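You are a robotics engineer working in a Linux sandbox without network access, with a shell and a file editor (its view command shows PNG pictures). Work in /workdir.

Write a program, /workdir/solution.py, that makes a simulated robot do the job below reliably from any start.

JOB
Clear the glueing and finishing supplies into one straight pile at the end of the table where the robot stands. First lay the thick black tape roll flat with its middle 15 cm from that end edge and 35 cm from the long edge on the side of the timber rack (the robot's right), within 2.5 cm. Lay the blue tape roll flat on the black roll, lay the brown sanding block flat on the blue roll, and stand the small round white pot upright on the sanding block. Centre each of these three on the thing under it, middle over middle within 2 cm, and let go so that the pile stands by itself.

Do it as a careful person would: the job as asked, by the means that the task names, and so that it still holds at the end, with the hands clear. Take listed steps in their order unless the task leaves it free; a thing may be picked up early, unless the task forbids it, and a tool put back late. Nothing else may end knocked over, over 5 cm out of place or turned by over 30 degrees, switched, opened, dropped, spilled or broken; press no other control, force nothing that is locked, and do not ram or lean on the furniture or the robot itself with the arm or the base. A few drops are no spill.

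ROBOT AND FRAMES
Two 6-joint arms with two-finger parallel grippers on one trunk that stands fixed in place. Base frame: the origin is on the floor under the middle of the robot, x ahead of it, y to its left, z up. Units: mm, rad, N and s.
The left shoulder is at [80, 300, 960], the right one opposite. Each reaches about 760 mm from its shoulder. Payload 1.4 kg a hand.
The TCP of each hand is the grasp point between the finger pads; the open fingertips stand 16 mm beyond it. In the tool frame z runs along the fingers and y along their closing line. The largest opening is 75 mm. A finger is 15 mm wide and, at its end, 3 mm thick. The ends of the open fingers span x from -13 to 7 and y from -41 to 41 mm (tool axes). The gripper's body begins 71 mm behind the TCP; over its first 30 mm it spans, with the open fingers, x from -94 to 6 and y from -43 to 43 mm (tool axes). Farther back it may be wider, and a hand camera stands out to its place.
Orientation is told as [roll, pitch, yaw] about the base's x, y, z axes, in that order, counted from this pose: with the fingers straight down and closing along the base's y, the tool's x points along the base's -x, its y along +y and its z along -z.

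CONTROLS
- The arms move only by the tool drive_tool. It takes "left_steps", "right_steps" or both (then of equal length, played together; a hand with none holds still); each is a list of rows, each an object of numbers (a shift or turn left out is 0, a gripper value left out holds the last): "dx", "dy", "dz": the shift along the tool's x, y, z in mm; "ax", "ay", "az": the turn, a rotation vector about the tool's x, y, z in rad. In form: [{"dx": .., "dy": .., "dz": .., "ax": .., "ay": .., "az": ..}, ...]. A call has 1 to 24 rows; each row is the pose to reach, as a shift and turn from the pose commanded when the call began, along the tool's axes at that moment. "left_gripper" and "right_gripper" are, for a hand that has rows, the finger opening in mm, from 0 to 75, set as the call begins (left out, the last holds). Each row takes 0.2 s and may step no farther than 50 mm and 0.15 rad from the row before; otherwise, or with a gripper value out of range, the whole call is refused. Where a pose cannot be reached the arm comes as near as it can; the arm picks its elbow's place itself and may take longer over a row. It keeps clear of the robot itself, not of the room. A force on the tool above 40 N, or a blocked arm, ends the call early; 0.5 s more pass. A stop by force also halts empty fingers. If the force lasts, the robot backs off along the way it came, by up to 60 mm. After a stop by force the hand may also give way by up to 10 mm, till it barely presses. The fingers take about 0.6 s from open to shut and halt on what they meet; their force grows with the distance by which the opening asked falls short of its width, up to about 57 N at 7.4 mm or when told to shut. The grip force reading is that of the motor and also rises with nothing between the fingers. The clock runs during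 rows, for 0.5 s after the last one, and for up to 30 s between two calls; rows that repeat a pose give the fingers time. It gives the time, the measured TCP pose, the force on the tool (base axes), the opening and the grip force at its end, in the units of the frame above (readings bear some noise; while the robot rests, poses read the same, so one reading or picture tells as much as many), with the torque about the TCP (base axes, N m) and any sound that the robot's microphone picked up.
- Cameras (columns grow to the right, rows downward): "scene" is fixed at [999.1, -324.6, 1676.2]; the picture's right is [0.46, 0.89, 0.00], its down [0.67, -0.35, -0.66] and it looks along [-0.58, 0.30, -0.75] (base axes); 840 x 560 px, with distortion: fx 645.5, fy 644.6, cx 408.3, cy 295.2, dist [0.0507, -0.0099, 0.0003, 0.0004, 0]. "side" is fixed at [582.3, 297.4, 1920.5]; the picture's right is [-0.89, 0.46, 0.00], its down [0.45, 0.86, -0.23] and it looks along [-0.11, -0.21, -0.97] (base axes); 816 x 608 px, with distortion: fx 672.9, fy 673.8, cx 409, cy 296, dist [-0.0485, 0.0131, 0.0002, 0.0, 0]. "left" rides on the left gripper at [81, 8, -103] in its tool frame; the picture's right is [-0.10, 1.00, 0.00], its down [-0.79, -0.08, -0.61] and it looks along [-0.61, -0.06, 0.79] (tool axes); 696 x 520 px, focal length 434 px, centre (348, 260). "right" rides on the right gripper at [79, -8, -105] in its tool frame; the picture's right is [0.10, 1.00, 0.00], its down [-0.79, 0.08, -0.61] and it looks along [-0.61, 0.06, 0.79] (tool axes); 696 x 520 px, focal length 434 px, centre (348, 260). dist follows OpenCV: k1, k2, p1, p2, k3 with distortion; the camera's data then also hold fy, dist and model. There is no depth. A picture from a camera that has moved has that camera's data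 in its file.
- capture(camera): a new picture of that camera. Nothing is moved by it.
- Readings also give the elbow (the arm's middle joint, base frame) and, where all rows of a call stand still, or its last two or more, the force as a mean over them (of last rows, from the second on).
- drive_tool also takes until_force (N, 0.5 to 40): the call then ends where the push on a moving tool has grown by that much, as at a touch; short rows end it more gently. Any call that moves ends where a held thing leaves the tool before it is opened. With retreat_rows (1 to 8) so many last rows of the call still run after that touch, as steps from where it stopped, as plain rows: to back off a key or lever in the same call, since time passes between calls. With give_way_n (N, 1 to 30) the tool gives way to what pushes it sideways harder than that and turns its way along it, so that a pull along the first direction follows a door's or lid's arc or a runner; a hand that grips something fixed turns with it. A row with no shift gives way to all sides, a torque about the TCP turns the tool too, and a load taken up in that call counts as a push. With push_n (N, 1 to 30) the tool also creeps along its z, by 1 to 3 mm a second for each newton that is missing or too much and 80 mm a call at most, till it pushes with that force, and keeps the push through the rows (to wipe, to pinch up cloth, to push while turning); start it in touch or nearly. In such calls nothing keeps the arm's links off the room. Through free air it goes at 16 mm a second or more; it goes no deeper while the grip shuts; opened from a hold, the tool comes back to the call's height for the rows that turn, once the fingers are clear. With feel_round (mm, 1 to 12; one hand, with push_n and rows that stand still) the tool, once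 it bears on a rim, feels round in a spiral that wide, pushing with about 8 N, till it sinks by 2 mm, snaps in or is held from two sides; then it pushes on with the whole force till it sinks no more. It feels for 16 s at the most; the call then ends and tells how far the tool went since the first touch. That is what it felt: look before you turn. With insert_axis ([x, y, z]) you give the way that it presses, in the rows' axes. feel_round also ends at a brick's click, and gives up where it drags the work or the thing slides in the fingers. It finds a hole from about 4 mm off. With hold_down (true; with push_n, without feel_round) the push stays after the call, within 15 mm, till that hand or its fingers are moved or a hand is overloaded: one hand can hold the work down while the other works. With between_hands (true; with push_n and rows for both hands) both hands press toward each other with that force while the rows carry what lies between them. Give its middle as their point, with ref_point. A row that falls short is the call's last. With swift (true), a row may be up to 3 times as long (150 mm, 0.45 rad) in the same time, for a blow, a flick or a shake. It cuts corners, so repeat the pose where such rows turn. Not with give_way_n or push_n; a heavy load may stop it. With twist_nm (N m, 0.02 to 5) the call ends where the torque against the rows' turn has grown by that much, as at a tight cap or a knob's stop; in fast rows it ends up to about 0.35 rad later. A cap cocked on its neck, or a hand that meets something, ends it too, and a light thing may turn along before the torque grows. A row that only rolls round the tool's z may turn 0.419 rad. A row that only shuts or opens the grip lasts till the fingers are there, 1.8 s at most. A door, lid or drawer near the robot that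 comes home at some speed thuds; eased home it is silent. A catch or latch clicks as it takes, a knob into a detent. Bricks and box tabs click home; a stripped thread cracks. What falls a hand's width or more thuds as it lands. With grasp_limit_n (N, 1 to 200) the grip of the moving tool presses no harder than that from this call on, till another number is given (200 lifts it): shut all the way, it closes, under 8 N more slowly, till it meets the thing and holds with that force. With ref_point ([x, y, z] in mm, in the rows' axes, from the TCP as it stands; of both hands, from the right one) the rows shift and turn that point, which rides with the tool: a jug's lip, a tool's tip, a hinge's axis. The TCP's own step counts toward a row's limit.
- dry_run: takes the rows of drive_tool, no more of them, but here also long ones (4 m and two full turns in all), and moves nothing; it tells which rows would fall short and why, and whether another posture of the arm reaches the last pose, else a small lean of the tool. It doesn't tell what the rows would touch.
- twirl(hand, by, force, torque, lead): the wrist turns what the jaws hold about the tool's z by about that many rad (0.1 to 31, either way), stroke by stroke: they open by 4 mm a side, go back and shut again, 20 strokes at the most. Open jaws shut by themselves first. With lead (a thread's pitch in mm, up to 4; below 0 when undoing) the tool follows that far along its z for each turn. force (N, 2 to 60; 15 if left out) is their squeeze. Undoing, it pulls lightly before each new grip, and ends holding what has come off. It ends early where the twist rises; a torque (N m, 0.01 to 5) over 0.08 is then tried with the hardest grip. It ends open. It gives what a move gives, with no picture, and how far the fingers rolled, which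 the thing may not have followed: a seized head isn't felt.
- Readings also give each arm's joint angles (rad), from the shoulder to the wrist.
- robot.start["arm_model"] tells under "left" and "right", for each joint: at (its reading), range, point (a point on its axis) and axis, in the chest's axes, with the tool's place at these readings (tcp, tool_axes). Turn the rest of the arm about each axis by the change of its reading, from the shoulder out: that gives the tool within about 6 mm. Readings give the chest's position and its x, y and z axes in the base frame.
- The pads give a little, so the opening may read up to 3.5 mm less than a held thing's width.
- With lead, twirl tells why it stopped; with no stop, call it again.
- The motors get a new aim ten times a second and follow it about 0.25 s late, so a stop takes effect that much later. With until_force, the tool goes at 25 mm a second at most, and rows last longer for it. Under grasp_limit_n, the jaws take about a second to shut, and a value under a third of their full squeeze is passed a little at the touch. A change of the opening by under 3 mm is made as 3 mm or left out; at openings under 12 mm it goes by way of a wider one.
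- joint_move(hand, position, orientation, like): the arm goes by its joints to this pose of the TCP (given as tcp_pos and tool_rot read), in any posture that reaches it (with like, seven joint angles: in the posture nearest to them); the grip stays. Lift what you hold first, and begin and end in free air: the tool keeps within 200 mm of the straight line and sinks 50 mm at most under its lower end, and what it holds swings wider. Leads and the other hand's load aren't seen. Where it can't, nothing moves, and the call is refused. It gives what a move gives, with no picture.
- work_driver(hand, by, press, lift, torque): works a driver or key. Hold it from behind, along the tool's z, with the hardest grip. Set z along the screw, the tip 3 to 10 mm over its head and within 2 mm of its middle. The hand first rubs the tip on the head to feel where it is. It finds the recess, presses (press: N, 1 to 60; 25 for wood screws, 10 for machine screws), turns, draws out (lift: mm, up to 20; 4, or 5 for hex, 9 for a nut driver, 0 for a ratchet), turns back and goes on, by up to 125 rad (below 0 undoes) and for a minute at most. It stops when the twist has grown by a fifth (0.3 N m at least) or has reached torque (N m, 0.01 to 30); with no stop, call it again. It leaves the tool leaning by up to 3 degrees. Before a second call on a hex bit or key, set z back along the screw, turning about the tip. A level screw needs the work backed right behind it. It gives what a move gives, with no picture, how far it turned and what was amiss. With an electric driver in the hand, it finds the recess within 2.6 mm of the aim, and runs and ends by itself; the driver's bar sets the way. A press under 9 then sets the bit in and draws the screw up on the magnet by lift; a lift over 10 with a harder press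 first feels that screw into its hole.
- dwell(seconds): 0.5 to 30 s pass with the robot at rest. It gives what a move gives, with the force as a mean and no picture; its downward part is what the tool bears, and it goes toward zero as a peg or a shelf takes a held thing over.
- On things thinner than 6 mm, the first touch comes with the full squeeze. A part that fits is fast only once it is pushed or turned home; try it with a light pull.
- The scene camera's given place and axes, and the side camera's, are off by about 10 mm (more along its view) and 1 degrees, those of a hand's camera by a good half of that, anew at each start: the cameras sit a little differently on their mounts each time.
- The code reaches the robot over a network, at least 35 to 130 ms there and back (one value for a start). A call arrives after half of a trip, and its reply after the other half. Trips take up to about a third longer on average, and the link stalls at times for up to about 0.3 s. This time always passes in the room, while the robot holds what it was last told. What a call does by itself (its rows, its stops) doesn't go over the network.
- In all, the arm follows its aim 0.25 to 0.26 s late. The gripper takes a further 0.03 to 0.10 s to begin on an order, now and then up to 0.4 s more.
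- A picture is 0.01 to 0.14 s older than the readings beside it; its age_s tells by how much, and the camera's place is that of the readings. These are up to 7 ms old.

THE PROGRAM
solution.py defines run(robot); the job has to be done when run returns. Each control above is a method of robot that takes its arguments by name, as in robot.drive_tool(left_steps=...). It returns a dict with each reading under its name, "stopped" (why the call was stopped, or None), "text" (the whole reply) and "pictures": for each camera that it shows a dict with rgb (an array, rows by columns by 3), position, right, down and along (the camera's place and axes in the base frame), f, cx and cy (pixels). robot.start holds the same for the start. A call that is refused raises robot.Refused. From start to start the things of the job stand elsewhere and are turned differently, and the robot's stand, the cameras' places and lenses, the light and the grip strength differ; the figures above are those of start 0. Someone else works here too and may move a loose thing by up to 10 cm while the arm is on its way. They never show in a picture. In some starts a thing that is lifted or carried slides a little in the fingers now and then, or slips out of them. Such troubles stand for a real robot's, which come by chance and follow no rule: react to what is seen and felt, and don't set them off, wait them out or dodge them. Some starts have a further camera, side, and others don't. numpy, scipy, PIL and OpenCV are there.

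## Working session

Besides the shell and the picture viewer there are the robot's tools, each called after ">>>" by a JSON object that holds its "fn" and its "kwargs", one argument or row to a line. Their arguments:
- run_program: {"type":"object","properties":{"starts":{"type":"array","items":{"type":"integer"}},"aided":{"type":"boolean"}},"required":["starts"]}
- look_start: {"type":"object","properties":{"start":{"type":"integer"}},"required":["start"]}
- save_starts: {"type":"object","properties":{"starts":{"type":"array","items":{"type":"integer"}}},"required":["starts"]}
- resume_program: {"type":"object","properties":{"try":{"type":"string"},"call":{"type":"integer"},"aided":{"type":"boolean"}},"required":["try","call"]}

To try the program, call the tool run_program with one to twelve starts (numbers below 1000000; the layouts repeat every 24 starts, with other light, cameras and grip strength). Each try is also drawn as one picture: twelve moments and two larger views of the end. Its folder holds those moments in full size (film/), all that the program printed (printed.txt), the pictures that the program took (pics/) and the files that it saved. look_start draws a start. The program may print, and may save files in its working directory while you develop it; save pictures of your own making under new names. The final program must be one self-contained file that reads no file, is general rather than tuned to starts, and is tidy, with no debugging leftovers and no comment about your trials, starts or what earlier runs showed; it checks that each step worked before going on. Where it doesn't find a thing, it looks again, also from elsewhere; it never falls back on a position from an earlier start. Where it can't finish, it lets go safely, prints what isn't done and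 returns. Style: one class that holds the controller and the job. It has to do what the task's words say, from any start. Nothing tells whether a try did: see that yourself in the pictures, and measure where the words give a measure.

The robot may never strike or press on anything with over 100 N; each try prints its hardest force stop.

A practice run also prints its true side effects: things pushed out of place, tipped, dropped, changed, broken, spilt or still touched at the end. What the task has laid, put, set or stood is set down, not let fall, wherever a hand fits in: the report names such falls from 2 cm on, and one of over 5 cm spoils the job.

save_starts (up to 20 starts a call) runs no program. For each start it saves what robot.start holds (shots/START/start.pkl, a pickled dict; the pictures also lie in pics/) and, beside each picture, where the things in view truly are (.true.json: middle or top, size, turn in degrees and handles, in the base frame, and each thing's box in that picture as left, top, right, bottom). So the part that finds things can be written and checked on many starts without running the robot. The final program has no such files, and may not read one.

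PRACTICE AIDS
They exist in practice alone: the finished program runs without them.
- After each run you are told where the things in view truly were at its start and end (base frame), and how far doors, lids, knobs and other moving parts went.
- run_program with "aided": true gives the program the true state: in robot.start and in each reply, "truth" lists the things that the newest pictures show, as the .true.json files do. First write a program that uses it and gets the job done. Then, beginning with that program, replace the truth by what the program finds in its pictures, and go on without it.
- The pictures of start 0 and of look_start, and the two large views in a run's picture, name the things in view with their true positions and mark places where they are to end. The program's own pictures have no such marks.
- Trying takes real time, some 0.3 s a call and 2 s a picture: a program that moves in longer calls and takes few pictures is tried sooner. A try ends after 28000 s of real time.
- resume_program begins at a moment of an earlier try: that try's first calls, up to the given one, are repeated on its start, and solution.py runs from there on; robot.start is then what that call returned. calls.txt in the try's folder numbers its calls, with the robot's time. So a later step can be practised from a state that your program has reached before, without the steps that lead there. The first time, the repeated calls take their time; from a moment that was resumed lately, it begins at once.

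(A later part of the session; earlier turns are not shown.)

```bash
cd /workdir/dev; cat p3_plan.py; cat suffix.py; cat build.sh
```

```text
# ---------------------------------------------------------------- planning

def holds_for(name):
    """Ways to hold a thing, as tool poses in its frame: round things by their wall, the block across its width."""
    shape = SHAPES[name]
    spots = [(-back, 0) for back in (0, 12, 24)] if name == BLOCK else [(0, side * shape.wall) for side in (-1, 1)]
    spots, pitches = np.tile(spots, (len(PITCHES), 1)), np.repeat(PITCHES, len(spots))
    heights = shape.height - shape.depth + 15 * np.cos(pitches) + 7 * np.sin(pitches)
    holds = pose_of(np.c_[spots, heights], tool_axes(0, pitches))
    holds.cost = 0.4 * ((pitches - 36 * DEG) / (20 * DEG)) ** 2 - spots[:, 0] / 50
    return holds


def chosen(poses, index):
    return pose_of(poses.position[index], poses.axes[index])


def tool_poses(holds, frame, headings):
    """Tool poses [hold, heading] for a thing that stands at `frame`, turned about its own axis to each heading."""
    spins = frame.axes @ turn((headings - heading_of(frame.axes))[:, None] * UP)
    return pose_of(frame.position + np.einsum("hij,sj->shi", spins, holds.position), spins @ holds.axes[:, None])


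def raised(pose, height):
    """A tool pose drawn up and back along the way in."""
    return pose_of(pose.position + height * (UP - SLANT * level(heading_of(pose.axes))), pose.axes)


def hand_points(gap):
    return np.vstack([filled(part) for part in finger_parts(gap) + [palm_part(gap)]])


def strain(hand, poses, points, obstacles, table_counts=False):
    """The cost of tool poses: about 0 where all is easy, 1 where reach or room gets tight, and steeply rising."""
    position, axes = poses.position.reshape(-1, 3), poses.axes.reshape(-1, 3, 3)
    reserve = posture(hand.arm, position - hand.shift, hand.lean.T @ axes)[0]
    reached = reserve > -8
    position, axes = position[reached], axes[reached]
    _, centres, radii = posture(hand.arm, position, axes)
    spread = position[:, None] + points @ axes.transpose(0, 2, 1)
    room = 1.8 * (centres[..., 2] - radii - TABLE_TOP).min(1)
    if table_counts:
        room = np.minimum(room, 1.2 * (spread[..., 2].min(1) - TABLE_TOP))
    for thing in obstacles:
        near = distance_to(thing, position) < 190
        room = np.minimum(room, (distance_to(thing, centres) - radii).min(1))
        room[near] = np.minimum(room[near], distance_to(thing, spread[near]).min(1))
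    cost = np.exp((8 - reserve.clip(-40)) / 4)
    cost[reached] += np.exp((12 - room) / 6)
    return cost.reshape(poses.position.shape[:-1])


def effort(hand, poses, thing, obstacles):
    """The cost of going down to, or coming up from, each of the tool poses at a thing."""
    shape = SHAPES[thing.name]
    around = [other for other in obstacles if other.name != thing.name and not rests_on(thing, other)]
    cost = sum(strain(hand, raised(poses, up), hand_points(shape.opening), around) for up in (0, shape.depth + HOVER))
    bearing = np.arctan2(*np.moveaxis(poses.position - hand.arm.base, -1, 0)[1::-1])
    return cost + 0.3 * (wrap(heading_of(poses.axes) - bearing) / (45 * DEG)) ** 2


def route(hand, start, goal, points, obstacles):
    """Tool poses from start to goal: the cheapest way through a lattice of raised and drawn-in versions of the line."""
    swing = turn_vector(goal.axes @ start.axes.T)
    share = np.linspace(0, 1, int(max(length(goal.position - start.position) / 25, length(swing) / 0.15)) + 2)
    line = start.position + share[:, None] * (goal.position - start.position)
    inward = (hand.arm.base - line) * [1, 1, 0]
    ups, ins = np.arange(-5, 9) * 18.0, np.arange(-2, 11) * 22.0
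    nodes = line[:, None, None] + ups[:, None, None] * UP + ins[:, None] * (inward.T / length(inward)).T[:, None, None]
    axes = np.broadcast_to((turn(share[:, None] * swing) @ start.axes)[:, None, None], (*nodes.shape, 3))
    cost = 1 + 6 * strain(hand, pose_of(nodes, axes), points, obstacles, True)
    if hand.load:
        cost += (nodes[..., 2] - TABLE_TOP).clip(0) / 25
    states = np.concatenate([nodes, 0 * nodes[..., :1] + 100 * length(swing) * share[:, None, None, None]], -1)
    index = np.arange(cost.size).reshape(cost.shape)
    padded, states, cost = np.pad(index, 1, mode="edge"), states.reshape(-1, 4), cost.ravel()
    around = np.lib.stride_tricks.sliding_window_view(padded, (3, 3, 3)).reshape(-1, 27)
    first, second = np.unique(np.c_[np.repeat(index.ravel(), 27), around.ravel()], axis=0).T
    weights = (1 + length(states[first] - states[second])) * (cost[first] + cost[second])
    begin, end = index[[0, -1], np.argmin(abs(ups)), np.argmin(abs(ins))]
    following = dijkstra(coo_matrix((weights, (first, second))), indices=end, return_predecessors=True)[1]
    way = [begin]
    while way[-1] != end:
        way.append(following[way[-1]])
    steps = np.c_[states[way, :3], share[np.unravel_index(way, index.shape)[0]]]
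    steps = np.vstack([steps[0], *np.linspace(steps[:-1], steps[1:], 5, axis=1)[:, 1:]])
    steps = uniform_filter1d(np.pad(steps, ((3, 3), (0, 0)), mode="edge"), 7, axis=0, mode="nearest")
    return pose_of(steps[:, :3], turn(steps[:, 3:] * swing) @ start.axes)


def gap_between(thing, other):
    """The level distance between two things' outlines; below 0 where one reaches over the other."""
    def flat(item):
        return body(item.name, [*item.position[:2], 0], heading_of(item.axes))

    rim = filled(vertices(thing.name, 16)) * [1, 1, 0] + 12 * UP
    return distance_to(flat(other), flat(thing).position + rim @ flat(thing).axes.T).min()


def top_of(thing):
    return thing.position + SHAPES[thing.name].height * thing.axes[:, 2]


def lowest(thing):
    return thing.position[2] + (vertices(thing.name, 24) @ thing.axes[2]).min()


def tilt_of(thing):
    return np.arccos(min(thing.axes[2, 2], 1))


def rests_on(thing, other):
    return other.name != DRILL and thing.position[2] > other.position[2] + 12 and gap_between(thing, other) < 2


# ================================================================ development only
import pickle as _pickle, time as _time, traceback as _traceback, copy as _copy
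_NAMES = {BLACK: 'duct tape', BLUE: 'masking tape', BLOCK: 'sanding block', POT: 'glue pot'}
_SHORT = {BLACK: 'black', BLUE: 'blue', BLOCK: 'block', POT: 'pot'}
np.set_printoptions(precision=1, suppress=True, linewidth=200)
import builtins as _b
_LOG = []; _EV = []


def print(*a):
    line = ' '.join(str(x) for x in a); _LOG.append(line)
    if not line.startswith(' '): _EV.append(line)


class _Spy:
    def __init__(s, robot):
        s.r = robot; s.Refused = robot.Refused; s.start = dict(robot.start); s.truth = {}; s.n = 0; s.shots = []; s.log = []
        if NO_SIDE:
            s.start['pictures'] = {k: v for k, v in s.start['pictures'].items() if k != 'side'}
        s.take(robot.start)
    def take(s, rep):
        for t in rep.get('truth') or []: s.truth[t['name']] = t
        return rep
    def capture(s, camera):
        s.n += 1; rep = s.take(s.r.capture(camera=camera))
        s.shots.append((s.n, camera, {k: v for k, v in rep['pictures'][camera].items() if k != 'rgb'})); return rep
    def drive_tool(s, **a):
        s.n += 1; rep = s.take(s.r.drive_tool(**a)); h = 'left' if 'left_steps' in a else 'right'
        rows = a[h + '_steps']; s.log.append((s.n, a, {k: v for k, v in rep.items() if k not in ('text', 'truth', 'pictures')}))
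        extra = [l for l in rep['text'].split('\n') if not l.startswith(('left', 'right', 'chest', 'clock', 'truth'))]
        print('  #%d %s n=%d d=%.0f %s -> %s F%s gap %.1f %.0fN t=%.0f %s %s' % (s.n, h, len(rows), np.linalg.norm([rows[-1][k] for k in ('dx', 'dy', 'dz')]),
              {k: v for k, v in a.items() if not k.endswith('steps')}, np.array(rep[h + '_tcp_pos']), np.array(rep[h + '_ft_force']), rep[h + '_finger_gap'], rep[h + '_finger_force'], rep['clock'], (rep['stopped'] or '')[:90], ' | '.join(e for e in extra if e != rep['stopped'])[:200]))
        return rep


class _Job(PileJob):
    dumps = []
    def observe(s, cameras):
        names = ORDER
        state = _copy.deepcopy({k: v for k, v in vars(s).items() if k != 'robot'})
        state['readings'] = {k: v for k, v in state['readings'].items() if k not in ('pictures', 'truth', 'text')}
        s.robot.shots = []; t = _time.process_time()
        views = super().observe(cameras)
        s.dumps.append(dict(state=state, cameras=list(cameras), names=list(names), shots=s.robot.shots, truth=_copy.deepcopy(s.robot.truth)))
        line = ' obs%d #%d' % (len(s.dumps) - 1, s.robot.n)
        for v in views:
            if v.hand: line += ' %s lean%s shift%s' % (v.camera[0], turn_vector(v.hand.lean) / DEG, v.hand.shift)
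        print(line, 'cpu %.1f' % (_time.process_time() - t))
        for n in names:
            if n not in s.things: print('     %s LOST' % _SHORT[n], s.robot.truth.get(_NAMES[n], '')); continue
            th = s.things[n]; line = '     %s %s tilt %.1f' % (_SHORT[n], middle(th), np.arccos(min(1, th.axes[2, 2])) / DEG)
            tr = s.robot.truth.get(_NAMES[n])
            if tr: line += ' ERR%s truetilt %s' % (middle(th) - tr['centre'], tr.get('tilt'))
            if n in s.loads():
                l = s.loads()[n].load; line += ' inhand%s' % middle(l)
            print(line, ' '.join('%s %.2f/%.2f' % (v.camera[:2], m.support, m.seen) for v in views for m in [match(v, th, 3, s.obstacles())]))
        return views
    def find_room(s, views):
        super().find_room(views); tr = s.robot.truth
        print(' table', s.table and (s.table.position, round(heading_of(s.table.axes) / DEG, 1)), 'near table end' in tr and np.array(tr['near table end']['top']) - [140, 450, 0],
              'drill', s.drill and (s.drill.position, round(heading_of(s.drill.axes) / DEG)), tr.get('number 5 battery pack', {}).get('centre'), '')
    def next_move(s, name):
        t = _time.process_time(); m = super().next_move(name)
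        if m.hand: print('MOVE for', _SHORT[name], ':', _SHORT[m.name], m.hand.name, '->', m.target.position, 'cost %.1f' % m.cost, 'hold', m.hold.position, 'pitch %.0f heading %.0f' % (np.arcsin(m.hold.axes[0, 0, 2]) / DEG, m.heading / DEG), 'cpu %.1f' % (_time.process_time() - t))
        return m
    def hover(s, move):
        r = super().hover(move); print('HOVER', r and 'cost %.1f pitch %.0f heading %.0f' % (r.cost, np.arcsin(r.hold.axes[0, 0, 2]) / DEG, r.heading / DEG)); return r
    def reach_in(s, move):
        r = super().reach_in(move); print('REACH', r); return r
    def pick(s, move):
        r = super().pick(move); print('PICK', r); return r
    def put(s, *a, **k):
        r = super().put(*a, **k); print('PUT', r); return r


def run(robot):
    spy = _Spy(robot); job = _Job(spy); _LOG.clear(); _EV.clear(); _Job.dumps = []
    try:
        job.work()
    except Exception:
        print(_traceback.format_exc())
    finally:
        _pickle.dump(dict(dumps=job.dumps, log=spy.log), open('dump.pkl', 'wb'))
        open('log.txt', 'w').write('\n'.join(_LOG) + '\n')
        short = [' '.join(e.split()[4:6]) + ' c' + e.split('cost ')[1].split()[0] if e.startswith('MOVE') else e for e in _EV if not e.endswith('True') and not e.startswith('HOVER cost')]
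        _b.print('; '.join(short))
#!/bin/bash
# build.sh final | dev | noside
cd /workdir; cat dev/p[0-4]_*.py > solution.py
if [ "$1" != final ]; then echo "NO_SIDE = $([ "$1" = noside ] && echo True || echo False)" >> solution.py; cat dev/suffix.py >> solution.py; fi
python3 -c "import solution" && wc -l solution.py
```

```bash
cd /workdir/dev; sed -n 1,290p p4_job.py
```

```text
# ---------------------------------------------------------------- the job

class PileJob:
    """Looks at the table, moves the first thing that is not in its place, and repeats until the pile stands."""

    def __init__(self, robot):
        self.robot, self.readings = robot, dict(robot.start)
        self.things, self.table, self.drill, self.wood = {}, None, None, {}
        self.fixed = {name: camera_pose(picture) for name, picture in robot.start["pictures"].items()
                      if name not in HANDS}
        chest = np.array(robot.start["chest position"])
        self.hands = {name: Record(name=name, arm=arm_dimensions(robot.start["arm_model"][name], chest), mount=None,
                                   lean=np.eye(3), shift=np.zeros(3), at_rest=None, load=None) for name in HANDS}

    # ------------------------------------------------------------ arms

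    def pose(self, hand):
        """Where the tool truly is: its reading, corrected by what its camera saw last."""
        read = Rotation.from_euler("xyz", self.readings[hand.name + "_tool_rot"]).as_matrix() @ TOOL_DOWN
        return pose_of(self.readings[hand.name + "_tcp_pos"] + hand.shift, hand.lean @ read)

    def gap(self, hand):
        return self.readings[hand.name + "_finger_gap"]

    def is_at(self, hand, pose, distance):
        now = self.pose(hand)
        return length(pose.position - now.position) + 150 * angle_between(pose.axes, now.axes) < distance

    def drive(self, hand, rows, gap=None, **options):
        """Sends rows of shifts and turns; tells whether they ran to their end."""
        options[hand.name + "_steps"] = [dict(zip(("dx", "dy", "dz", "ax", "ay", "az"), map(float, row)))
                                         for row in rows]
        if gap is not None:
            options[hand.name + "_gripper"] = float(gap)
        self.readings.update(self.robot.drive_tool(**options))
        return not self.readings["stopped"]

    def follow(self, hand, way, speed, **options):
        """Moves the tool through one or more poses, easing in and out, as far as one call goes."""
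        now = self.pose(hand)
        rows = np.c_[(way.position.reshape(-1, 3) - now.position) @ hand.lean.T @ now.axes,
                     turn_vector(now.axes.T @ way.axes.reshape(-1, 3, 3))]
        rows = np.vstack([np.zeros(6), rows])
        steps = np.diff(rows, axis=0)
        time = np.r_[0, np.cumsum(np.maximum(length(steps[:, :3]) / speed, length(steps[:, 3:]) / 0.42))]
        total = min(time[-1], 4.2)
        share = np.linspace(0, 1, int(total / 0.2) + 3)[1:]
        marks = total * (share - 0.07 * np.sin(2 * np.pi * share))
        return self.drive(hand, np.transpose([np.interp(marks, time, column) for column in rows.T]), **options)

    def set_fingers(self, hand, gap):
        self.drive(hand, np.zeros((6, 6)), gap)

    def rise(self, hand, height):
        """Draws the tool up and back along the way in, first straight up to take out the joints' friction."""
        now = self.pose(hand)
        goal = raised(now, height)
        self.follow(hand, pose_of(np.array([now.position, goal.position]) + SLACK * UP, [now.axes, goal.axes]), 40)
        for _ in range(2):
            short = goal.position[2] - self.pose(hand).position[2]
            if short > 6:
                self.follow(hand, raised(self.pose(hand), short + 3), 40)

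    def head_for(self, hand, goal, gap=None):
        """One call's worth of the way round everything to a pose; tells whether nothing stopped it."""
        points, load = hand_points(max(self.gap(hand), gap or 0)), hand.load
        if load:
            points = np.vstack([points, load.position + filled(vertices(load.name, 16)) @ load.axes.T])
        way = route(hand, self.pose(hand), goal, points, self.obstacles(*self.loads()))
        return self.follow(hand, way, 45 if load else 130, gap=gap)

    def travel(self, hand, goal, gap=None):
        """Takes an empty hand to a pose; tells whether it got there."""
        for _ in range(4):
            if self.is_at(hand, goal, 20) or not self.head_for(hand, goal, gap):
                break
        return self.is_at(hand, goal, 40)

    def rest_pose(self, hand, outlook=0.0):
        """Drawn back and high, with the camera on the table; `outlook` turns it further towards the middle."""
        inward = -np.sign(hand.arm.base[1]) * (12 * DEG + outlook)
        return pose_of(hand.arm.base * [1, 1, 0] + 270 * level(inward / 2) + (TABLE_TOP + 190) * UP,
                       tool_axes(inward, 24 * DEG))

    def draw_back(self, outlook=0.0):
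        for hand in self.hands.values():
            hand.lean, hand.shift = hand.at_rest or (hand.lean, hand.shift)
            if not any(self.travel(hand, self.rest_pose(hand, outlook)) for _ in range(2)):
                raise RuntimeError(f"the {hand.name} arm is blocked")

    # ------------------------------------------------------------ seeing

    def calibrate(self, hand, picture):
        """Finds where the hand's camera truly sits, from the fingers in its picture; returns its given place."""
        tool, camera = self.pose(hand), camera_pose(picture)
        given = pose_of((camera.position - tool.position) @ tool.axes, tool.axes.T @ camera.axes)
        view = view_of(picture, given)
        if calibrate_on_fingers(view, self.gap(hand)):
            hand.mount = pose_of(view.position, view.axes)
        return given

    def capture(self, camera):
        picture = self.robot.capture(camera=camera)["pictures"][camera]
        own = self.hands.get(camera)
        view = view_of(picture, carried_by(self.pose(own), own.mount) if own else self.fixed[camera])
        view.camera, view.hand = camera, own
        for hand in self.hands.values():
            tool, gap = self.pose(hand), self.gap(hand)
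            _, centres, radii = posture(hand.arm, tool.position[None], tool.axes[None])
            parts = [tool.position + part @ tool.axes.T for part in finger_parts(gap) + [palm_part(gap)]]
            mask_out(view, parts, centres[0], radii * (hand is not own))
        if self.wood.get(camera) is None:
            self.wood[camera] = table_tone(view)
        if self.wood[camera] is None:
            raise RuntimeError(f"the {camera} camera does not show the table")
        view.like = likeness(view, self.wood[camera])
        return view

    def loads(self):
        return {hand.load.name: hand for hand in self.hands.values() if hand.load}

    def obstacles(self, *besides):
        return [thing for name, thing in self.things.items() if name not in besides] + [self.drill] * bool(self.drill)

    def is_covered(self, name):
        return any(rests_on(other, self.things[name]) for other in self.things.values()
                   if other.name not in self.loads())

    def sighting_near(self, view, name):
        """The match of a thing about where it was last seen, or None. A load may have slid or turned in the fingers."""
        known, others = self.things[name], self.obstacles(name)
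        standing = match(view, known, 3, others)
        standing.merit = standing.support * min(1, 0.5 + standing.seen)
        if standing.support > 0.8 or standing.seen < 0.15:
            return standing if standing.seen > 0.15 else None
        if view.hand and view.hand is self.loads().get(name):
            tool, results = self.pose(view.hand), []
            for drop, angle in ((0, 0), (14, 0), (28, 0), (8, 20), (8, -20), (20, 20), (20, -20), (8, 45), (8, -45)):
                slid = pose_of(tool.position - drop * UP, tool.axes @ turn([0, angle * DEG, 0]))
                result = track(view, carried_by(slid, seen_from(tool, known)), 7, 6 * DEG, others)
                if result and result.support > 0.85:
                    return result
                results += [result] if result else []
            return max(results, key=lambda result: result.merit, default=None)
        result = track(view, known, 8, 3 * DEG, others)
        if result or name in self.loads() or self.is_covered(name):
            return result
        return locate(view, name, grid(known.position, 36, 6, (-10, 0, 10)), 3 * DEG, others)

    def sightings(self, views, name):
        """A thing's matches in the pictures. If it should show but is found nowhere, it is forgotten."""
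        found = []
        for view in views if name in self.things else ():
            result = self.sighting_near(view, name)
            found += [result] if result else []
            if result and view.hand and name in self.loads():
                self.things[name] = Record(**vars(result.thing))
        if found or name in self.loads():
            return found
        shows = name not in self.things or max(match(view, self.things[name], 3, self.obstacles()).seen
                                               for view in views) > 0.33
        if shows or not self.is_covered(name):
            found = self.sightings_anywhere(views, name)
        if shows and not found:
            self.things.pop(name, None)
        return found

    def sightings_anywhere(self, views, name):
        """Searches the table and the tops of the others for a thing, and keeps the matches that agree."""
        others = self.obstacles(name)
        places = [grid((630, 0, TABLE_TOP), (230, 520), 8)]
        places += [grid(top_of(other), 48, 8) for other in others if other.name != DRILL and self.table]
        found = [locate(view, name, np.vstack(places), 3 * DEG if view.hand or self.table else DEG, others)
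                 for view in views]
        found = [result for result in found if result]
        groups = [[b for b in found if length(a.thing.position - b.thing.position) < 60] for a in found]
        found = max(groups, key=lambda group: sum(result.merit for result in group), default=[])
        if found:
            best = max(found, key=lambda result: result.merit + (not result.view.hand))
            self.things[name] = Record(**vars(best.thing))
        return found

    def settle(self, thing):
        """Lays a thing flat on the table or on the thing under it; tells whether it lay about so already."""
        heights = [TABLE_TOP] + [top_of(other)[2] for other in self.obstacles(thing.name, *self.loads())
                                 if other.name != DRILL and self.table and gap_between(thing, other) < 0]
        height = min(heights, key=lambda z: abs(z - thing.position[2]))
        thing.position, thing.axes = np.array([*middle(thing)[:2], height]), turn(heading_of(thing.axes) * UP)

    def agreement(self, views, thing):
        """The share of a thing's visible outlines that lies on edges."""
        matches = [match(view, thing, 3, self.obstacles()) for view in views]
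        return (sum(pairs.seen * pairs.support for pairs in matches) + 0.2) / (sum(pairs.seen for pairs in matches) + 0.2)

    def observe(self, cameras):
        """Takes pictures and fits the hands and the things to all of them."""
        views = [self.capture(camera) for camera in cameras]
        for name, hand in self.loads().items():
            self.things[name] = carried_by(self.pose(hand), hand.load)
        cameras = self.loose_cameras(views)
        resting = [thing for thing in self.things.values() if thing.name not in self.loads()]
        for camera in cameras if self.table else ():
            fit(camera.item, resting, camera, self.obstacles(), 60)
            self.adopt([camera.item], False)
        found = {name: self.sightings(views, name) for name in ORDER[::-1]}
        seen = [self.things[name] for name in ORDER if found[name]]
        matches = [pinned(result, thing) for thing in seen for result in found[thing.name]]
        for thing in seen:
            if thing.name not in self.loads():
                self.settle(thing)
        if seen:
            self.bundle(views, matches, cameras, seen, self.loads())
            for thing in seen if self.table else ():
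                flat, agreement = Record(**vars(thing)), self.agreement(views, thing)
                if agreement < 0.6 and thing.name not in self.loads() and not self.is_covered(thing.name):
                    self.bundle(views, matches, [], [thing], [thing.name])
                    if self.agreement(views, thing) < agreement + 0.2:
                        vars(thing).update(vars(flat))
            self.adopt(views)
        return views

    def loose_cameras(self, views):
        """The cameras as unknowns: the hands' always, the fixed ones until the room is known."""
        return [loose(view, 6, 2 * DEG, self.pose(view.hand).position) if view.hand else loose(view, 7, 0.5 * DEG)
                for view in views if view.hand or not self.table]

    def bundle(self, views, matches, cameras, things, adrift):
        """Fits cameras and things together. Things slide on their level, unless named as adrift."""
        unknowns = list(cameras)
        for thing in things:
            free, sided = thing.name in adrift, thing.name in (BLOCK, TABLE)
            unknowns.append(loose(thing, 15 * np.array([1, 1, free]), 8 * DEG * np.array([free, free, sided]),
                                  thing.position if thing.name == TABLE else middle(thing),
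                                  [view for view in views if thing.name in self.loads() and not view.hand]))
        for tolerance in (60, 15, 4):
            adjust(matches, unknowns, tolerance, 2)
        for span in (6, 3):
            matches = [match(view, thing, span, self.obstacles()) for view in views for thing in things]
            adjust([pairs for pairs in matches if len(pairs.points) >= 10], unknowns, 0.7 * span, 2)

    def adopt(self, views, seen=True):
        """Keeps the fitted camera poses: the fixed ones as they are, a hand's as a correction to its readings."""
        for view in views:
            hand = view.hand
            if not hand:
                self.fixed[view.camera] = pose_of(view.position, view.axes)
                continue
            before, axes = self.pose(hand), view.axes @ hand.mount.axes.T
            hand.lean = squared(axes @ before.axes.T @ hand.lean)
            hand.shift = hand.shift + view.position - axes @ hand.mount.position - before.position
            if hand.load and seen:
                hand.load = seen_from(self.pose(hand), self.things[hand.load.name])
            elif hand.load:
                self.things[hand.load.name] = carried_by(self.pose(hand), hand.load)

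    def sees(self, hand, *names):
        self.observe([hand.name, *self.fixed])
        return all(name in self.things for name in names)

    def still_holds(self, hand):
        """Tells by the fingers' gap whether the load is still there."""
        low, high = SHAPES[hand.load.name].held
        if not low <= self.gap(hand) <= high:
            print(f"The {hand.load.name} slipped out of the fingers.")
            del self.things[hand.load.name]
            hand.load = None
        return bool(hand.load)

    def survey(self):
        """Draws both hands back and finds everything, looking again from elsewhere for what is missing."""
        for outlook in (0, 22 * DEG, -15 * DEG):
            self.draw_back(outlook)
            views = self.observe([*self.fixed, *HANDS])
            if not self.table and self.things:
                self.find_room(views)
            if self.table and len(self.things) == len(ORDER):
                return
        missing = [name for name in ORDER if name not in self.things] + ["table's corner"] * (not self.table)
        raise RuntimeError("not found: " + ", ".join(missing))

    def find_room(self, views):
        """Finds the table's corner and the drill, and with them fixes the cameras' places."""
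        table = locate_table(views)
        if table:
            self.bundle(views, [], self.loose_cameras(views), [*self.things.values(), table], ())
            self.adopt(views)
            self.table, self.drill = table, locate_drill(views)
            for hand in self.hands.values():
```

```bash
cd /workdir/dev; sed -n 290,540p p4_job.py
```

```text
            for hand in self.hands.values():
                hand.at_rest = hand.lean, hand.shift

    # ------------------------------------------------------------ deciding

    def place_of(self, name):
        """Where a thing belongs, as things stand."""
        if name == BLACK:
            return body(name, self.table.position + self.table.axes @ (FROM_END_EDGE, FROM_LONG_EDGE, 0))
        return body(name, top_of(self.things[ORDER[ORDER.index(name) - 1]]))

    def undone(self, tolerance=IN_PLACE):
        """The things from the first one on that is not in its place."""
        for count, name in enumerate(ORDER):
            if not self.table or name not in self.things or name in self.loads():
                return ORDER[count:]
            off = self.things[name].position - self.place_of(name).position
            if length(off[:2]) > tolerance or abs(off[2]) > 5 or tilt_of(self.things[name]) > 5 * DEG:
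                return ORDER[count:]
        return ()

    def plan(self, thing, target, obstacles, keep=None):
        """The cheapest way to move a thing to a target: hand, hold and heading. The hand `keep` stays as it is."""
        holds, moves = holds_for(thing.name), []
        headings = wrap(heading_of(thing.axes) + np.array([0, np.pi])) if thing.name == BLOCK else HEADINGS
        for hand in [keep] if keep else self.hands.values():
            poses, now = tool_poses(holds, thing, headings), self.pose(hand)
            ends = effort(hand, tool_poses(holds, target, HEADINGS), target, obstacles)
            cost = effort(hand, poses, thing, obstacles) + (holds.cost + ends.min(1))[:, None]
            change = length(poses.position - now.position + 40 * UP) / 120 + angle_between(poses.axes, now.axes) / 0.7
            hold, heading = np.unravel_index((cost + bool(keep) * change).argmin(), cost.shape)
            moves.append(Record(name=thing.name, target=target, hand=hand, cost=cost[hold, heading],
                                heading=headings[heading], hold=chosen(holds, [hold])))
        return min(moves, key=lambda move: move.cost)

    def free_spots(self, name):
        """Places on the table where a thing is clear of the edges, of the others and of the pile's place."""
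        spots = grid((160, 350, 0), (90, 400), 45)
        spots = self.table.position + spots[spots[:, :2].min(1) >= 70] @ self.table.axes.T
        taken = self.obstacles(name) + [self.place_of(BLACK)]
        room = np.min([distance_to(other, spots + 12 * UP) for other in taken], 0)
        return [body(name, spot) for spot in spots[room > SHAPES[name].radius + 22]]

    def shift_aside(self, name, then, bound=np.inf):
        """The best move of a thing to a free spot, counting the move of `then` to its place that is to follow."""
        best, thing = Record(cost=bound, hand=None), self.things[name]
        for spot in self.free_spots(name):
            move = self.plan(thing, spot, self.obstacles())
            move.cost += 1 + length(spot.position - thing.position) / 400
            if then and move.cost < best.cost:
                spot.axes = turn(np.arctan2(*(spot.position - move.hand.arm.base)[1::-1]) * UP)
                move.cost += self.plan(spot if then == name else self.things[then], self.place_of(then),
                                       self.obstacles(name) + [spot]).cost
            if move.cost < best.cost:
                best = move
        return best

    def next_move(self, name):
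        """The move that brings a thing to its place, or one that prepares for it."""
        thing, target = self.things[name], self.place_of(name)
        later = [self.things[other] for other in ORDER[ORDER.index(name) + 1:]]
        in_the_way = [other for other in later if rests_on(other, thing)
                      or gap_between(other, target) < 8 and top_of(other)[2] > target.position[2] + 2]
        if in_the_way:
            in_the_way += [other for other in later if any(rests_on(other, below) for below in in_the_way)]
            return self.shift_aside(max(in_the_way, key=lambda other: other.position[2]).name, None)
        best = self.plan(thing, target, self.obstacles())
        for other in [thing] + later:
            if best.cost > EASY and (other is thing or
                                     self.plan(thing, target, self.obstacles(other.name)).cost + 1.5 < best.cost):
                move = self.shift_aside(other.name, name, best.cost)
                best = move if move.hand else best
        return best

    # ------------------------------------------------------------ handling

    def grip_pose(self, move, height=0.0):
        """The tool's pose for a move's hold on the thing as last seen, or a height above it on the way in."""
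        thing = self.things[move.name]
        heading = move.heading + (wrap(heading_of(thing.axes) - move.heading, np.pi) if move.name == BLOCK else 0)
        return raised(chosen(tool_poses(move.hold, thing, np.array([heading])), (0, 0)), height)

    def hover(self, move):
        """Brings the open hand over a thing, planning anew if it has been moved; returns the move or None."""
        hand, name, shape = move.hand, move.name, SHAPES[move.name]
        for _ in range(4):
            if not (self.travel(hand, self.grip_pose(move, shape.depth + HOVER), shape.opening)
                    and self.sees(hand, name)):
                break
            cost, move = move.cost, self.plan(self.things[name], move.target, self.obstacles(), hand)
            if move.cost > min(cost + EASY, TOO_HARD):
                break
            if self.is_at(hand, self.grip_pose(move, shape.depth + HOVER), 35):
                return move
        return None

    def reach_in(self, move):
        """Lowers the open fingers to their hold in two steps, each checked by sight; tells if they are there."""
        hand, name, shape = move.hand, move.name, SHAPES[move.name]
        for height, tolerance, touch in ((shape.depth + 10, 14, {}), (0, 6, {"until_force": 18})):
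            for attempt in range(4):
                aim = self.grip_pose(move, height)
                self.follow(hand, aim, 40, gap=shape.opening, **touch)
                if not self.sees(hand, name) or length(self.grip_pose(move, height).position - aim.position) > 15:
                    return False
                off = self.grip_pose(move, height).position - self.pose(hand).position
                if abs(off @ aim.axes[:, 1]) < shape.play + attempt / 2 and length(off) < tolerance + 2 * attempt:
                    break
            else:
                return False
        return True

    def pick(self, move):
        """Shuts the fingers on the thing between them and lifts it a little; tells if it is in the hand."""
        hand = move.hand
        self.set_fingers(hand, 0)
        hand.load = seen_from(self.pose(hand), self.things[move.name])
        if self.still_holds(hand):
            self.rise(hand, HOVER)
        return bool(hand.load)

    def put_pose(self, hand, target):
        """The cheapest tool pose that holds the load about level on a target, and its cost."""
        load, now = hand.load, self.pose(hand)
        tilts = np.array([0, -2, 2, 4]) * DEG
        axes = turn(-tilts[:, None] * [0, 1, 0]) @ turn(-heading_of(load.axes.T) * UP) @ load.axes.T
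        lifts = SHAPES[load.name].radius * abs(np.sin(tilts))[:, None] * UP
        poses = tool_poses(pose_of(lifts - axes @ load.position, axes), target, HEADINGS)
        cost = effort(hand, poses, target, self.obstacles()) + 0.5 * (tilts[:, None] / (3 * DEG)) ** 2
        change = angle_between(poses.axes, now.axes) / (15 * DEG) * (length(poses.position - now.position).min() < 60)
        best = np.unravel_index((cost + change).argmin(), cost.shape)
        return chosen(poses, best), cost[best]

    def put(self, hand, target, below=()):
        """Carries the load to a target, or onto the things `below`, and sets it down; tells if it stands there."""
        name, pushes = hand.load.name, 0
        for attempt in range(24):
            if not self.still_holds(hand) or not self.sees(hand, name, *below):
                break
            if below:
                if self.undone(1.4 * IN_PLACE)[0] != name:
                    break
                target = self.place_of(name)
            aim, cost = self.put_pose(hand, target)
            off = length((self.things[name].position - target.position)[:2])
            room, allowed = lowest(self.things[name]) - target.position[2], min(3 + attempt / 3, 7)
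            if off < allowed + 3.5 and room < 0.5 + 2.5 * pushes:
                return True
            if cost > TOO_HARD:
                break
            if off < allowed + 2 * bool(pushes) and room < 15:
                self.follow(hand, pose_of(aim.position - 4 * UP, aim.axes), 20, until_force=12)
                pushes += 1
                continue
            pushes = 0
            if room < 4 and off < 30:
                self.rise(hand, 10)
            elif self.is_at(hand, raised(aim, HOVER), 35):
                self.follow(hand, pose_of(aim.position + 8 * UP, aim.axes), 35)
            else:
                self.head_for(hand, raised(aim, HOVER))
        return False

    def put_aside(self, hand):
        """Sets the load down on the nearest free spot that suits."""
        here = self.things[hand.load.name].position
        spots = self.free_spots(hand.load.name)
        spots.sort(key=lambda spot: self.put_pose(hand, spot)[1] + length(spot.position - here) / 150)
        for spot in spots[:2]:
            if not hand.load or self.put(hand, spot):
                return
        if hand.load:
            now = self.pose(hand)
            self.follow(hand, pose_of(now.position - (now.position[2] - TABLE_TOP) * UP, now.axes), 35, until_force=12)

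    def let_go(self, hand, name):
        """Opens the fingers and draws them out of the thing."""
        self.set_fingers(hand, SHAPES[name].opening)
        if hand.load:
            hand.load = None
            self.settle(self.things[name])
        self.rise(hand, SHAPES[name].depth + HOVER)

    def carry_out(self, move):
        """Tries one move, and leaves the hand empty and clear. The next survey tells what came of it."""
        hand, name = move.hand, move.name
        to_place = name in self.undone()[:1] and length(move.target.position - self.place_of(name).position) < 1
        below = ORDER[:ORDER.index(name)] if to_place else ()
        move = self.hover(move)
        if not move:
            return
        if self.reach_in(move) and self.pick(move):
            if not self.put(hand, move.target, below) and hand.load:
                self.put_aside(hand)
        self.let_go(hand, name)

    # ------------------------------------------------------------ the whole

    def prepare(self):
        """Lifts the hands over the table and finds where their cameras sit."""
        for hand in self.hands.values():
            given = self.calibrate(hand, self.robot.start["pictures"][hand.name])
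            now, rest = self.pose(hand), self.rest_pose(hand)
            above = [min(now.position[0], rest.position[0]), now.position[1], TABLE_TOP + 110]
            self.follow(hand, pose_of([above, rest.position], [now.axes, rest.axes]), 130, gap=75)
            if not hand.mount:
                self.calibrate(hand, self.robot.capture(camera=hand.name)["pictures"][hand.name])
            hand.mount = hand.mount or given

    def build(self):
        self.prepare()
        for _ in range(MOST_MOVES):
            self.survey()
            if not self.undone():
                return
            move = self.next_move(self.undone()[0])
            if move.cost > TOO_HARD:
                raise RuntimeError(f"no safe way to move the {self.undone()[0]}")
            self.carry_out(move)
        self.survey()

    def give_up(self):
        """Sets down whatever is held and draws the hands back."""
        for name, hand in self.loads().items():
            self.put_aside(hand)
            self.let_go(hand, name)
        self.draw_back()

    def work(self):
        for stage in (self.build, self.give_up):
            try:
                stage()
                break
            except (RuntimeError, self.robot.Refused) as trouble:
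                print(f"Cannot go on: {trouble}.")
        left = self.undone()
        print("Not done: placing the " + ", the ".join(left) + "." if left else "The pile stands.")


def run(robot):
    PileJob(robot).work()
```

```bash
cd /workdir/dev; cat seq.py; cat rp.py; time python3 seq.py 6 7 2>&1 | tail -80
```

```text
# sequential replay of recorded runs through the present perception: seq.py [-n] [-v] run[:start] ...
import os
os.environ['OMP_NUM_THREADS']=os.environ['OPENBLAS_NUM_THREADS']='1'
from rp import *
cv2.setNumThreads(1)
def replay(r,noside=False,verbose=False,stop=None):
    P=pickle.load(open(rundir(r)+'/dump.pkl','rb')); DD,log=P['dumps'],P['log']
    j,_=job_at(r,DD[0],noside); done=DD[0]['shots'][0][0]; out=[]; off=0; cpu=0; bad=0; errs=[]
    for k,D in enumerate(DD):
        first=D['shots'][0][0]
        for n,a,rep in log:
            if done<n<first:
                j.readings.update(rep); h=j.hands['left' if 'left_steps' in a else 'right']; g=a.get(h.name+'_gripper')
                if g==0 and len(a[h.name+'_steps'])==6 and j.things:
                    t=min(j.things.values(),key=lambda t:length(top_of(t)-j.pose(h).position)); 
                    dl=D['state']['hands'][h.name].load
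                    if dl and dl.name in j.things: t=j.things[dl.name]
                    h.load=seen_from(j.pose(h),t)
                elif h.load and g: name=h.load.name; h.load=None; name in j.things and j.settle(j.things[name])
                if h.load and j.gap(h)<SHAPES[h.load.name].held[0]: j.things.pop(h.load.name,None); h.load=None
        done=first; j.readings.update(D['state']['readings']); j.robot=Fake(rundir(r),D['shots'])
        cams=[c for c in D['cameras'] if not(noside and c=='side')]
        if 'left' in cams and 'right' in cams:
            for h in j.hands.values(): h.lean,h.shift=h.at_rest or (h.lean,h.shift)
        t=time.process_time(); views=j.observe(cams,D['names']) if j.observe.__code__.co_argcount==3 else j.observe(cams)
        if not j.table and j.things: j.find_room(views)
        cpu+=time.process_time()-t
        if k==0 and D['truth']: off=np.mean([middle(t)-D['truth'][NAMES[n]]['centre'] for n,t in j.things.items()],0)*[1,1,0]
        notes=[]
        for n in ORDER:
            tr=D['truth'].get(NAMES[n])
            if n not in j.things:
                if not tr or tr['centre'][2]>880: notes.append(SHORT[n]+' LOST')
                continue
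            th=j.things[n]
            if tr:
                e=middle(th)-tr['centre']-off; errs.append(length(e))
                if length(e)>5.5 or abs(tilt_of(th)/DEG-min(tr['tilt'],180-tr['tilt']))>4.5: notes.append('%s%s err%s tilt %.0f/%d'%(SHORT[n],'*'*(n in j.loads()),e,tilt_of(th)/DEG,tr['tilt']))
            for v in views:
                m=match(v,th,3,j.obstacles())
                if v.hand and m.seen>0.25 and m.support<0.45: notes.append('%s%s %s %.2f/%.2f'%(SHORT[n],'*'*(n in j.loads()),v.camera[:2],m.support,m.seen))
        bad+=bool(notes)
        if notes or verbose: out.append('  obs%d %s %s'%(k,' '.join('lean%s shift%s'%(turn_vector(v.hand.lean)/DEG,v.hand.shift) for v in views if v.hand) if verbose else '','; '.join(notes)))
        if k==stop: return j,views,D
    return '%s: %d obs, %d bad, cpu %.1f/obs, err %.1f'%(r,len(DD),bad,cpu/len(DD),np.mean(errs or [0])),out
def job(a):
    try: return replay(*a)
    except Exception:
        import traceback; return a[0]+' '+traceback.format_exc(),[]
if __name__=='__main__':
    from multiprocessing import Pool
    rs=[]
    for a in sys.argv[1:]:
        if a[0]!='-': rs+=[a] if ':' in a else [a+':'+p.split('start')[1] for p in sorted(glob.glob(f'/workdir/runs/{int(a):03d}_*'))]
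    lim=1000 if '-v' in sys.argv or '-a' in sys.argv else 4
    for head,out in Pool().imap(job,[(r,'-n' in sys.argv,'-v' in sys.argv) for r in rs]):
        if out or '-q' not in sys.argv: print(head); [print(l[:200]) for l in out[:lim]]
from lib import *
import copy
np.set_printoptions(precision=1,suppress=True,linewidth=200)
SHORT={BLACK:'black',BLUE:'blue',BLOCK:'block',POT:'pot'}
class Fake:
    def __init__(s,run,shots): s.run=run; s.shots={}; [s.shots.setdefault(c,(n,p)) for n,c,p in shots]
    def capture(s,camera):
        n,p=s.shots[camera]; f=files(s.run)[n]; assert camera in f[-12:]
        return {'pictures':{camera:dict(p,rgb=cv2.imread(f)[:,:,::-1])}}
import functools
@functools.lru_cache(None)
def files(run):
    calls=[int(l.split()[0]) for l in open(run+'/calls.txt') if 'capture' in l]
    fs=sorted((f for f in glob.glob(run+'/pics/*.png') if int(os.path.basename(f).split('_')[0])>0),key=lambda f:int(os.path.basename(f).split('_')[0]))
    return dict(zip(calls,fs))
def rundir(r):
    r,_,s=str(r).partition(':'); return glob.glob(f'/workdir/runs/{int(r):03d}_start'+(s or '*'))[0]
def dumps(r): return pickle.load(open(rundir(r)+'/dump.pkl','rb'))['dumps']
def job_at(r,D,noside=False):
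    j=PileJob.__new__(PileJob); vars(j).update(copy.deepcopy(D['state'])); j.robot=Fake(rundir(r),D['shots'])
    for h in j.hands.values(): vars(h).setdefault('at_rest',None)
    if noside: j.fixed.pop('side',None)
    return j,[c for c in D['cameras'] if not(noside and c=='side')]
def report(j,views,D):
    out=' '.join('%s lean%s shift%s'%(v.camera[0],turn_vector(v.hand.lean)/DEG,v.hand.shift) for v in views if v.hand)
    for n in D['names']:
        if n not in j.things: out+='\n    %s LOST'%SHORT[n]; continue
        th=j.things[n]; tr=D['truth'].get(NAMES[n])
        out+='\n    %s %s tilt %s'%(SHORT[n],middle(th),th.axes[:2,2]/DEG)
        if tr: out+=' ERR%s true tilt %s'%(middle(th)-tr['centre'],tr['tilt'])
        out+=' '+' '.join('%s %.2f/%.2f'%(v.camera[:2],m.support,m.seen) for v in views for m in [match(v,th,3,j.obstacles())])
    return out
def picture(j,views,names,size=(620,464)):
    ims=[]
    for v in views:
        ms=[match(v,j.things[n],4,j.obstacles()) for n in names if n in j.things]
        if j.table: ms.append(match(v,j.table,4,j.obstacles()))
        if v.hand: im=cv2.resize(draw(v,ms,1),size,interpolation=cv2.INTER_AREA)[::-1,::-1]
        elif len(views)>3 or not ms or ms[0].thing.name==TABLE: im=cv2.resize(draw(v,ms,1),size,interpolation=cv2.INTER_AREA)
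        else:
            p=project(v,middle(ms[0].thing))[0]*3; im=cv2.getRectSubPix(draw(v,ms,3),size,tuple(p.astype(float)))
        ims.append(im)
    return ims
if __name__=='__main__':
    r=sys.argv[1]; DD=dumps(r); rows=[]; noside='-n' in sys.argv
    for k in [a for a in sys.argv[2:] if a!='-n']:
        D=DD[int(k)]; j,cams=job_at(r,D,noside); views=j.observe(cams,D['names'])
        print('obs',k,report(j,views,D)); rows+=picture(j,views,D['names'])
    cols=3 if len(rows)%3==0 else 2
    while len(rows)%cols: rows.append(0*rows[0])
    cv2.imwrite('/tmp/a.png',np.vstack([np.hstack(rows[i:i+cols]) for i in range(0,len(rows),cols)]))
6:1: 40 obs, 1 bad, cpu 0.6/obs, err 1.0
  obs29  block* err[ -3.    3.5 -15.9] tilt 23/5
6:2: 30 obs, 0 bad, cpu 0.6/obs, err 0.6
6:23: 54 obs, 6 bad, cpu 0.6/obs, err 1.1
  obs22  blue* le 0.04/0.64
  obs31  block* err[ -3.6   3.1 -22.6] tilt 26/1
  obs32  block* err[ -5.5   1.9 -21.2] tilt 21/3
  obs33  block* err[ -2.2   2.1 -20.7] tilt 23/3
6:8: 76 obs, 6 bad, cpu 0.6/obs, err 1.2
  obs4  black* err[ 0.3  0.  -0.4] tilt 8/2
  obs7  black* err[-0.5 -1.4 -0.5] tilt 17/2
  obs42  block* err[-4.3  0.4 -5.7] tilt 4/1
  obs43  blue le 0.20/0.52; block* err[-6.5  0.6 -5.4] tilt 5/2
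7:10: 38 obs, 2 bad, cpu 0.5/obs, err 1.1
  obs31  pot ri 0.38/0.91
  obs32  pot* ri 0.44/0.85
7:11: 37 obs, 0 bad, cpu 0.5/obs, err 0.8
7:12: 43 obs, 4 bad, cpu 0.6/obs, err 1.0
  obs9  black* err[ 0.4  0.3 -0.6] tilt 8/1; blue ri 0.38/0.69
  obs10  black* err[ 0.5 -0.  -0.1] tilt 6/1
  obs25  black ri 0.20/0.30
  obs31  block* err[-0.  -0.5 -7.1] tilt 6/3
7:13: 40 obs, 8 bad, cpu 0.5/obs, err 1.3
  obs6  black* err[ 2.8  0.7 -4.5] tilt 16/1; black* ri 0.43/0.59
  obs7  black* err[ 2.2  0.4 -2.2] tilt 15/0; black* ri 0.39/0.58
  obs8  black* err[ 2.9  1.9 -0.7] tilt 10/0
  obs14  blue* err[-0.7  0.1  1.7] tilt 7/2
7:2: 39 obs, 1 bad, cpu 0.7/obs, err 0.6
  obs32  pot ri 0.32/0.90
7:3: 51 obs, 0 bad, cpu 0.5/obs, err 0.8
7:4: 54 obs, 22 bad, cpu 0.8/obs, err 62.5
  obs0  black ri 0.06/0.41; blue ri 0.02/0.35; pot ri 0.28/1.00
  obs1  black ri 0.30/0.69
  obs5  black ri 0.26/0.43; blue ri 0.00/0.74
  obs14  block err[ 319.7 -622.7    0. ] tilt 0/0
7:5: 39 obs, 0 bad, cpu 0.6/obs, err 0.6
7:6: 61 obs, 6 bad, cpu 0.7/obs, err 1.0
  obs4  blue ri 0.43/0.56
  obs14  black le 0.44/0.43
  obs19  black le 0.35/0.57; blue* err[-2.   4.6 -3.9] tilt 3/1
  obs45  blue* err[ 1.8 -4.3  3.3] tilt 0/1
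7:9: 64 obs, 10 bad, cpu 0.6/obs, err 0.8
  obs31  blue le 0.37/0.37; block* err[4.6 1.7 1. ] tilt 41/19
  obs32  block* err[0.4 4.7 1.5] tilt 24/18
  obs48  pot ri 0.40/0.79
  obs49  pot ri 0.17/0.90
real	3m40.044s
user	7m3.557s
sys	0m7.794s
```

```bash
cd /workdir/dev; python3 seq.py -v 7:4 | cut -c1-220 | head -60; cat hv.py
```

```text
7:4: 54 obs, 22 bad, cpu 0.9/obs, err 62.5
  obs0 lean[-0.1  2.2  0. ] shift[ 1.5 -0.8  2.5] lean[-1.5 -1.3  1.3] shift[-1.7 -3.3  4.1] black ri 0.06/0.41; blue ri 0.02/0.35; pot ri 0.28/1.00
  obs1 lean[-1.9  8.5 -2.1] shift[ -1.9 -18.5 -24.7] black ri 0.30/0.69
  obs2 lean[-1.5  8.2 -1.2] shift[  3.8 -15.9 -26.1] 
  obs3 lean[-1.6  8.3 -1.4] shift[  3.6 -16.9 -26.8] 
  obs4 lean[-1.5  8.2 -1.6] shift[  3.1 -17.3 -26.9] 
  obs5 lean[-1.3  8.  -1.6] shift[  2.8 -17.6 -27.1] black ri 0.26/0.43; blue ri 0.00/0.74
  obs6 lean[-1.4  8.3 -3.9] shift[-20.  -30.3 -29.9] 
  obs7 lean[-1.8  8.7 -2.7] shift[-13.6 -23.7 -28.4] 
  obs8 lean[-1.4  8.4 -1.7] shift[ -5.6 -18.  -30.2] 
  obs9 lean[-2.5  7.5 -1.9] shift[  2.1 -20.5 -24. ] 
  obs10 lean[-2.5  7.4 -1.7] shift[  1.7 -21.6 -21.6] 
  obs11 lean[-2.6  7.2 -1.7] shift[  2.9 -20.5 -22.5] 
  obs12 lean[-2.7  7.1 -2. ] shift[  2.4 -19.6 -21.4] 
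  obs13 lean[ 1.5  8.  -2.1] shift[ -1.9  -4.1 -15.2] lean[-1.6 -1.3  1. ] shift[-1.9 -4.   3.7] 
  obs14 lean[-1.3  0.5 -0. ] shift[-0.9 -0.3  2.6] block err[ 319.7 -622.7    0. ] tilt 0/0
  obs15 lean[-1.7  0.2  0.1] shift[-1.3 -0.3  3.2] block err[ 275.7 -416.5    0. ] tilt 0/0
  obs16 lean[-1.9 -0.4  0.2] shift[-1.8  0.3  2.7] block err[  77.6 -715.6    0. ] tilt 0/0
  obs17 lean[-2.  -0.3  0.2] shift[-1.9 -0.3  2.7] block err[  76.6 -715.9    0. ] tilt 0/0
  obs18 lean[-1.9 -0.4  0.5] shift[-1.8 -1.4  0.9] block err[  77.2 -715.5    0. ] tilt 0/0
  obs19 lean[-1.8  0.7  0.2] shift[-1.8 -0.8  1.6] block err[  76.9 -715.2    0. ] tilt 0/0; block le 0.00/1.00
  obs20 lean[-1.9  0.7  0.2] shift[-1.2 -0.7  1.5] block err[  76.2 -715.5    0. ] tilt 0/0; block le 0.00/1.00
  obs21 lean[-1.9  0.8  0.2] shift[-1.6 -0.9  1.5] block err[  76.6 -715.6    0. ] tilt 0/0; block le 0.00/1.00
  obs22 lean[-1.9  0.7  0.3] shift[-1.1 -1.7  0.6] block err[  76.9 -715.4    0. ] tilt 0/0; block le 0.00/1.00; pot le 0.41/0.86
  obs23 lean[ 1.3  8.5 -2.2] shift[ -1.1  -3.7 -11.8] lean[-1.3 -1.   1. ] shift[-3.  -1.7  8.4] block err[  76.3 -716.     0. ] tilt 0/0; block ri 0.00/0.54
  obs24 lean[-1.4 -1.7  0.2] shift[-5.3  0.3  5.8] block err[  76.8 -715.7    0. ] tilt 0/0
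  obs25 lean[-1.3 -1.6  0.2] shift[-4.7 -2.5  6.1] block err[  76.4 -715.8    0. ] tilt 0/0
  obs26 lean[-1.6 -1.2  0.4] shift[-4.4 -1.7  5.5] block err[  77.2 -715.4    0. ] tilt 0/0
  obs27 lean[-1.1 -1.5  0.6] shift[-4.4 -1.6  5.8] block* err[  73.7 -719.3  -18.2] tilt 2/2
  obs28 lean[-1.6 -0.3  0.1] shift[-3.7  0.1  5.3] block* err[-174.8 -701.3    6.1] tilt 3/3
  obs29 lean[-1.4  0.3  0.4] shift[-4.3  1.4  4.8] blue le 0.32/0.71; block* err[-309.8 -654.3    5. ] tilt 5/5
  obs30 lean[-1.4  0.5  0.2] shift[-4.9  0.6  4.3] black LOST; blue LOST; block* err[-326.9 -647.9    1.8] tilt 1/2
  obs31 lean[-1.4  0.7  0.1] shift[-5.   0.3  3.7] black LOST; blue LOST; block* err[-329.7 -646.     1. ] tilt 1/1
  obs32 lean[ 1.2  8.7 -2.3] shift[ -1.9  -3.7 -10.2] lean[-1.7 -1.1  1. ] shift[-3.3 -3.1  3.6] blue err[ 61.   69.2 -47.5] tilt 0/0; blue le 0.00/0.28; block err[101.8 152.7 -73. ] tilt 0/0; block l
  obs33 lean[ 1.3  8.5 -2.7] shift[  3.1  -5.5 -26.8] 
  obs34 lean[ 1.3  8.4 -2.8] shift[  3.   -5.7 -26.9] 
  obs35 lean[ 1.1  8.6 -2.7] shift[  2.7  -4.4 -26.4] 
  obs36 lean[ 1.   8.6 -2.7] shift[  3.1  -3.  -27.4] 
  obs37 lean[ 1.2  8.7 -2.7] shift[  2.8  -2.6 -26. ] 
  obs38 lean[ 0.7  8.5 -3. ] shift[  6.3 -10.9 -27.3] 
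  obs39 lean[ 0.6  8.5 -3.1] shift[  6.2 -12.  -27.5] 
  obs40 lean[ 1.5  7.9 -1.6] shift[ -0.   -4.8 -24.6] 
  obs41 lean[ 1.2  8.2 -1.3] shift[ -0.8  -6.5 -25.8] 
  obs42 lean[ 1.3  8.2 -1.2] shift[  0.2  -7.3 -25.5] 
  obs43 lean[ 2.1  7.6 -1.5] shift[  1.7  -6.4 -27.1] 
  obs44 lean[ 2.6  7.1 -1.5] shift[  2.4  -6.5 -27.4] 
  obs45 lean[ 1.4  8.3 -2.2] shift[ -2.3  -2.9 -13.6] lean[-1.2 -1.3  0.9] shift[-3.8 -0.7  8.5] 
  obs46 lean[ 1.3  8.6 -1.3] shift[  3.7  -7.2 -27.1] 
  obs47 lean[ 1.4  8.5 -0.9] shift[  4.9  -7.5 -28. ] 
  obs48 lean[ 1.4  8.1 -1.1] shift[  5.7  -6.2 -28.6] 
  obs49 lean[ 2.3  7.4 -1.2] shift[  3.5  -6.7 -30.5] 
  obs50 lean[ 2.   7.2 -1.3] shift[  7.2 -10.5 -31.5] 
  obs51 lean[ 1.9  7.3 -1.3] shift[  6.3 -11.5 -31.3] 
  obs52 lean[-0.4  7.4 -0.7] shift[  3.7 -15.1 -28.3] 
  obs53 lean[ 0.5  8.2 -1.7] shift[  1.3  -3.  -11. ] lean[-1.4 -0.4  1.6] shift[-2.  -6.2  7.9] 
# hand views only: hv.py [-n] run:start/obs ...
from rp import *
ims=[]; noside='-n' in sys.argv
for a in [a for a in sys.argv[1:] if a[0]!='-']:
    r,k,*c=a.split('/'); D=dumps(r)[int(k)]; j,cams=job_at(r,D,noside); views=j.observe(cams,D['names']) if j.observe.__code__.co_argcount==3 else j.observe(cams)
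    if '-v' in sys.argv: D['names']=ORDER; print('obs',k,report(j,views,D))
    v=[v for v in views if (v.camera==c[0] if c else v.hand)][0]
    im=picture(j,[v],list(j.things),(480,360))[0].copy(); im=(255*(im/255.)**0.7).astype(np.uint8); cv2.putText(im,a,(5,20),0,0.7,(0,255,255),2); ims.append(im)
cols=min(4 if len(ims)%3 or len(ims)>9 else 3,len(ims))
while len(ims)%cols: ims.append(0*ims[0])
cv2.imwrite('/tmp/a.png',np.vstack([np.hstack(ims[i:i+cols]) for i in range(0,len(ims),cols)])); print('ok')
```

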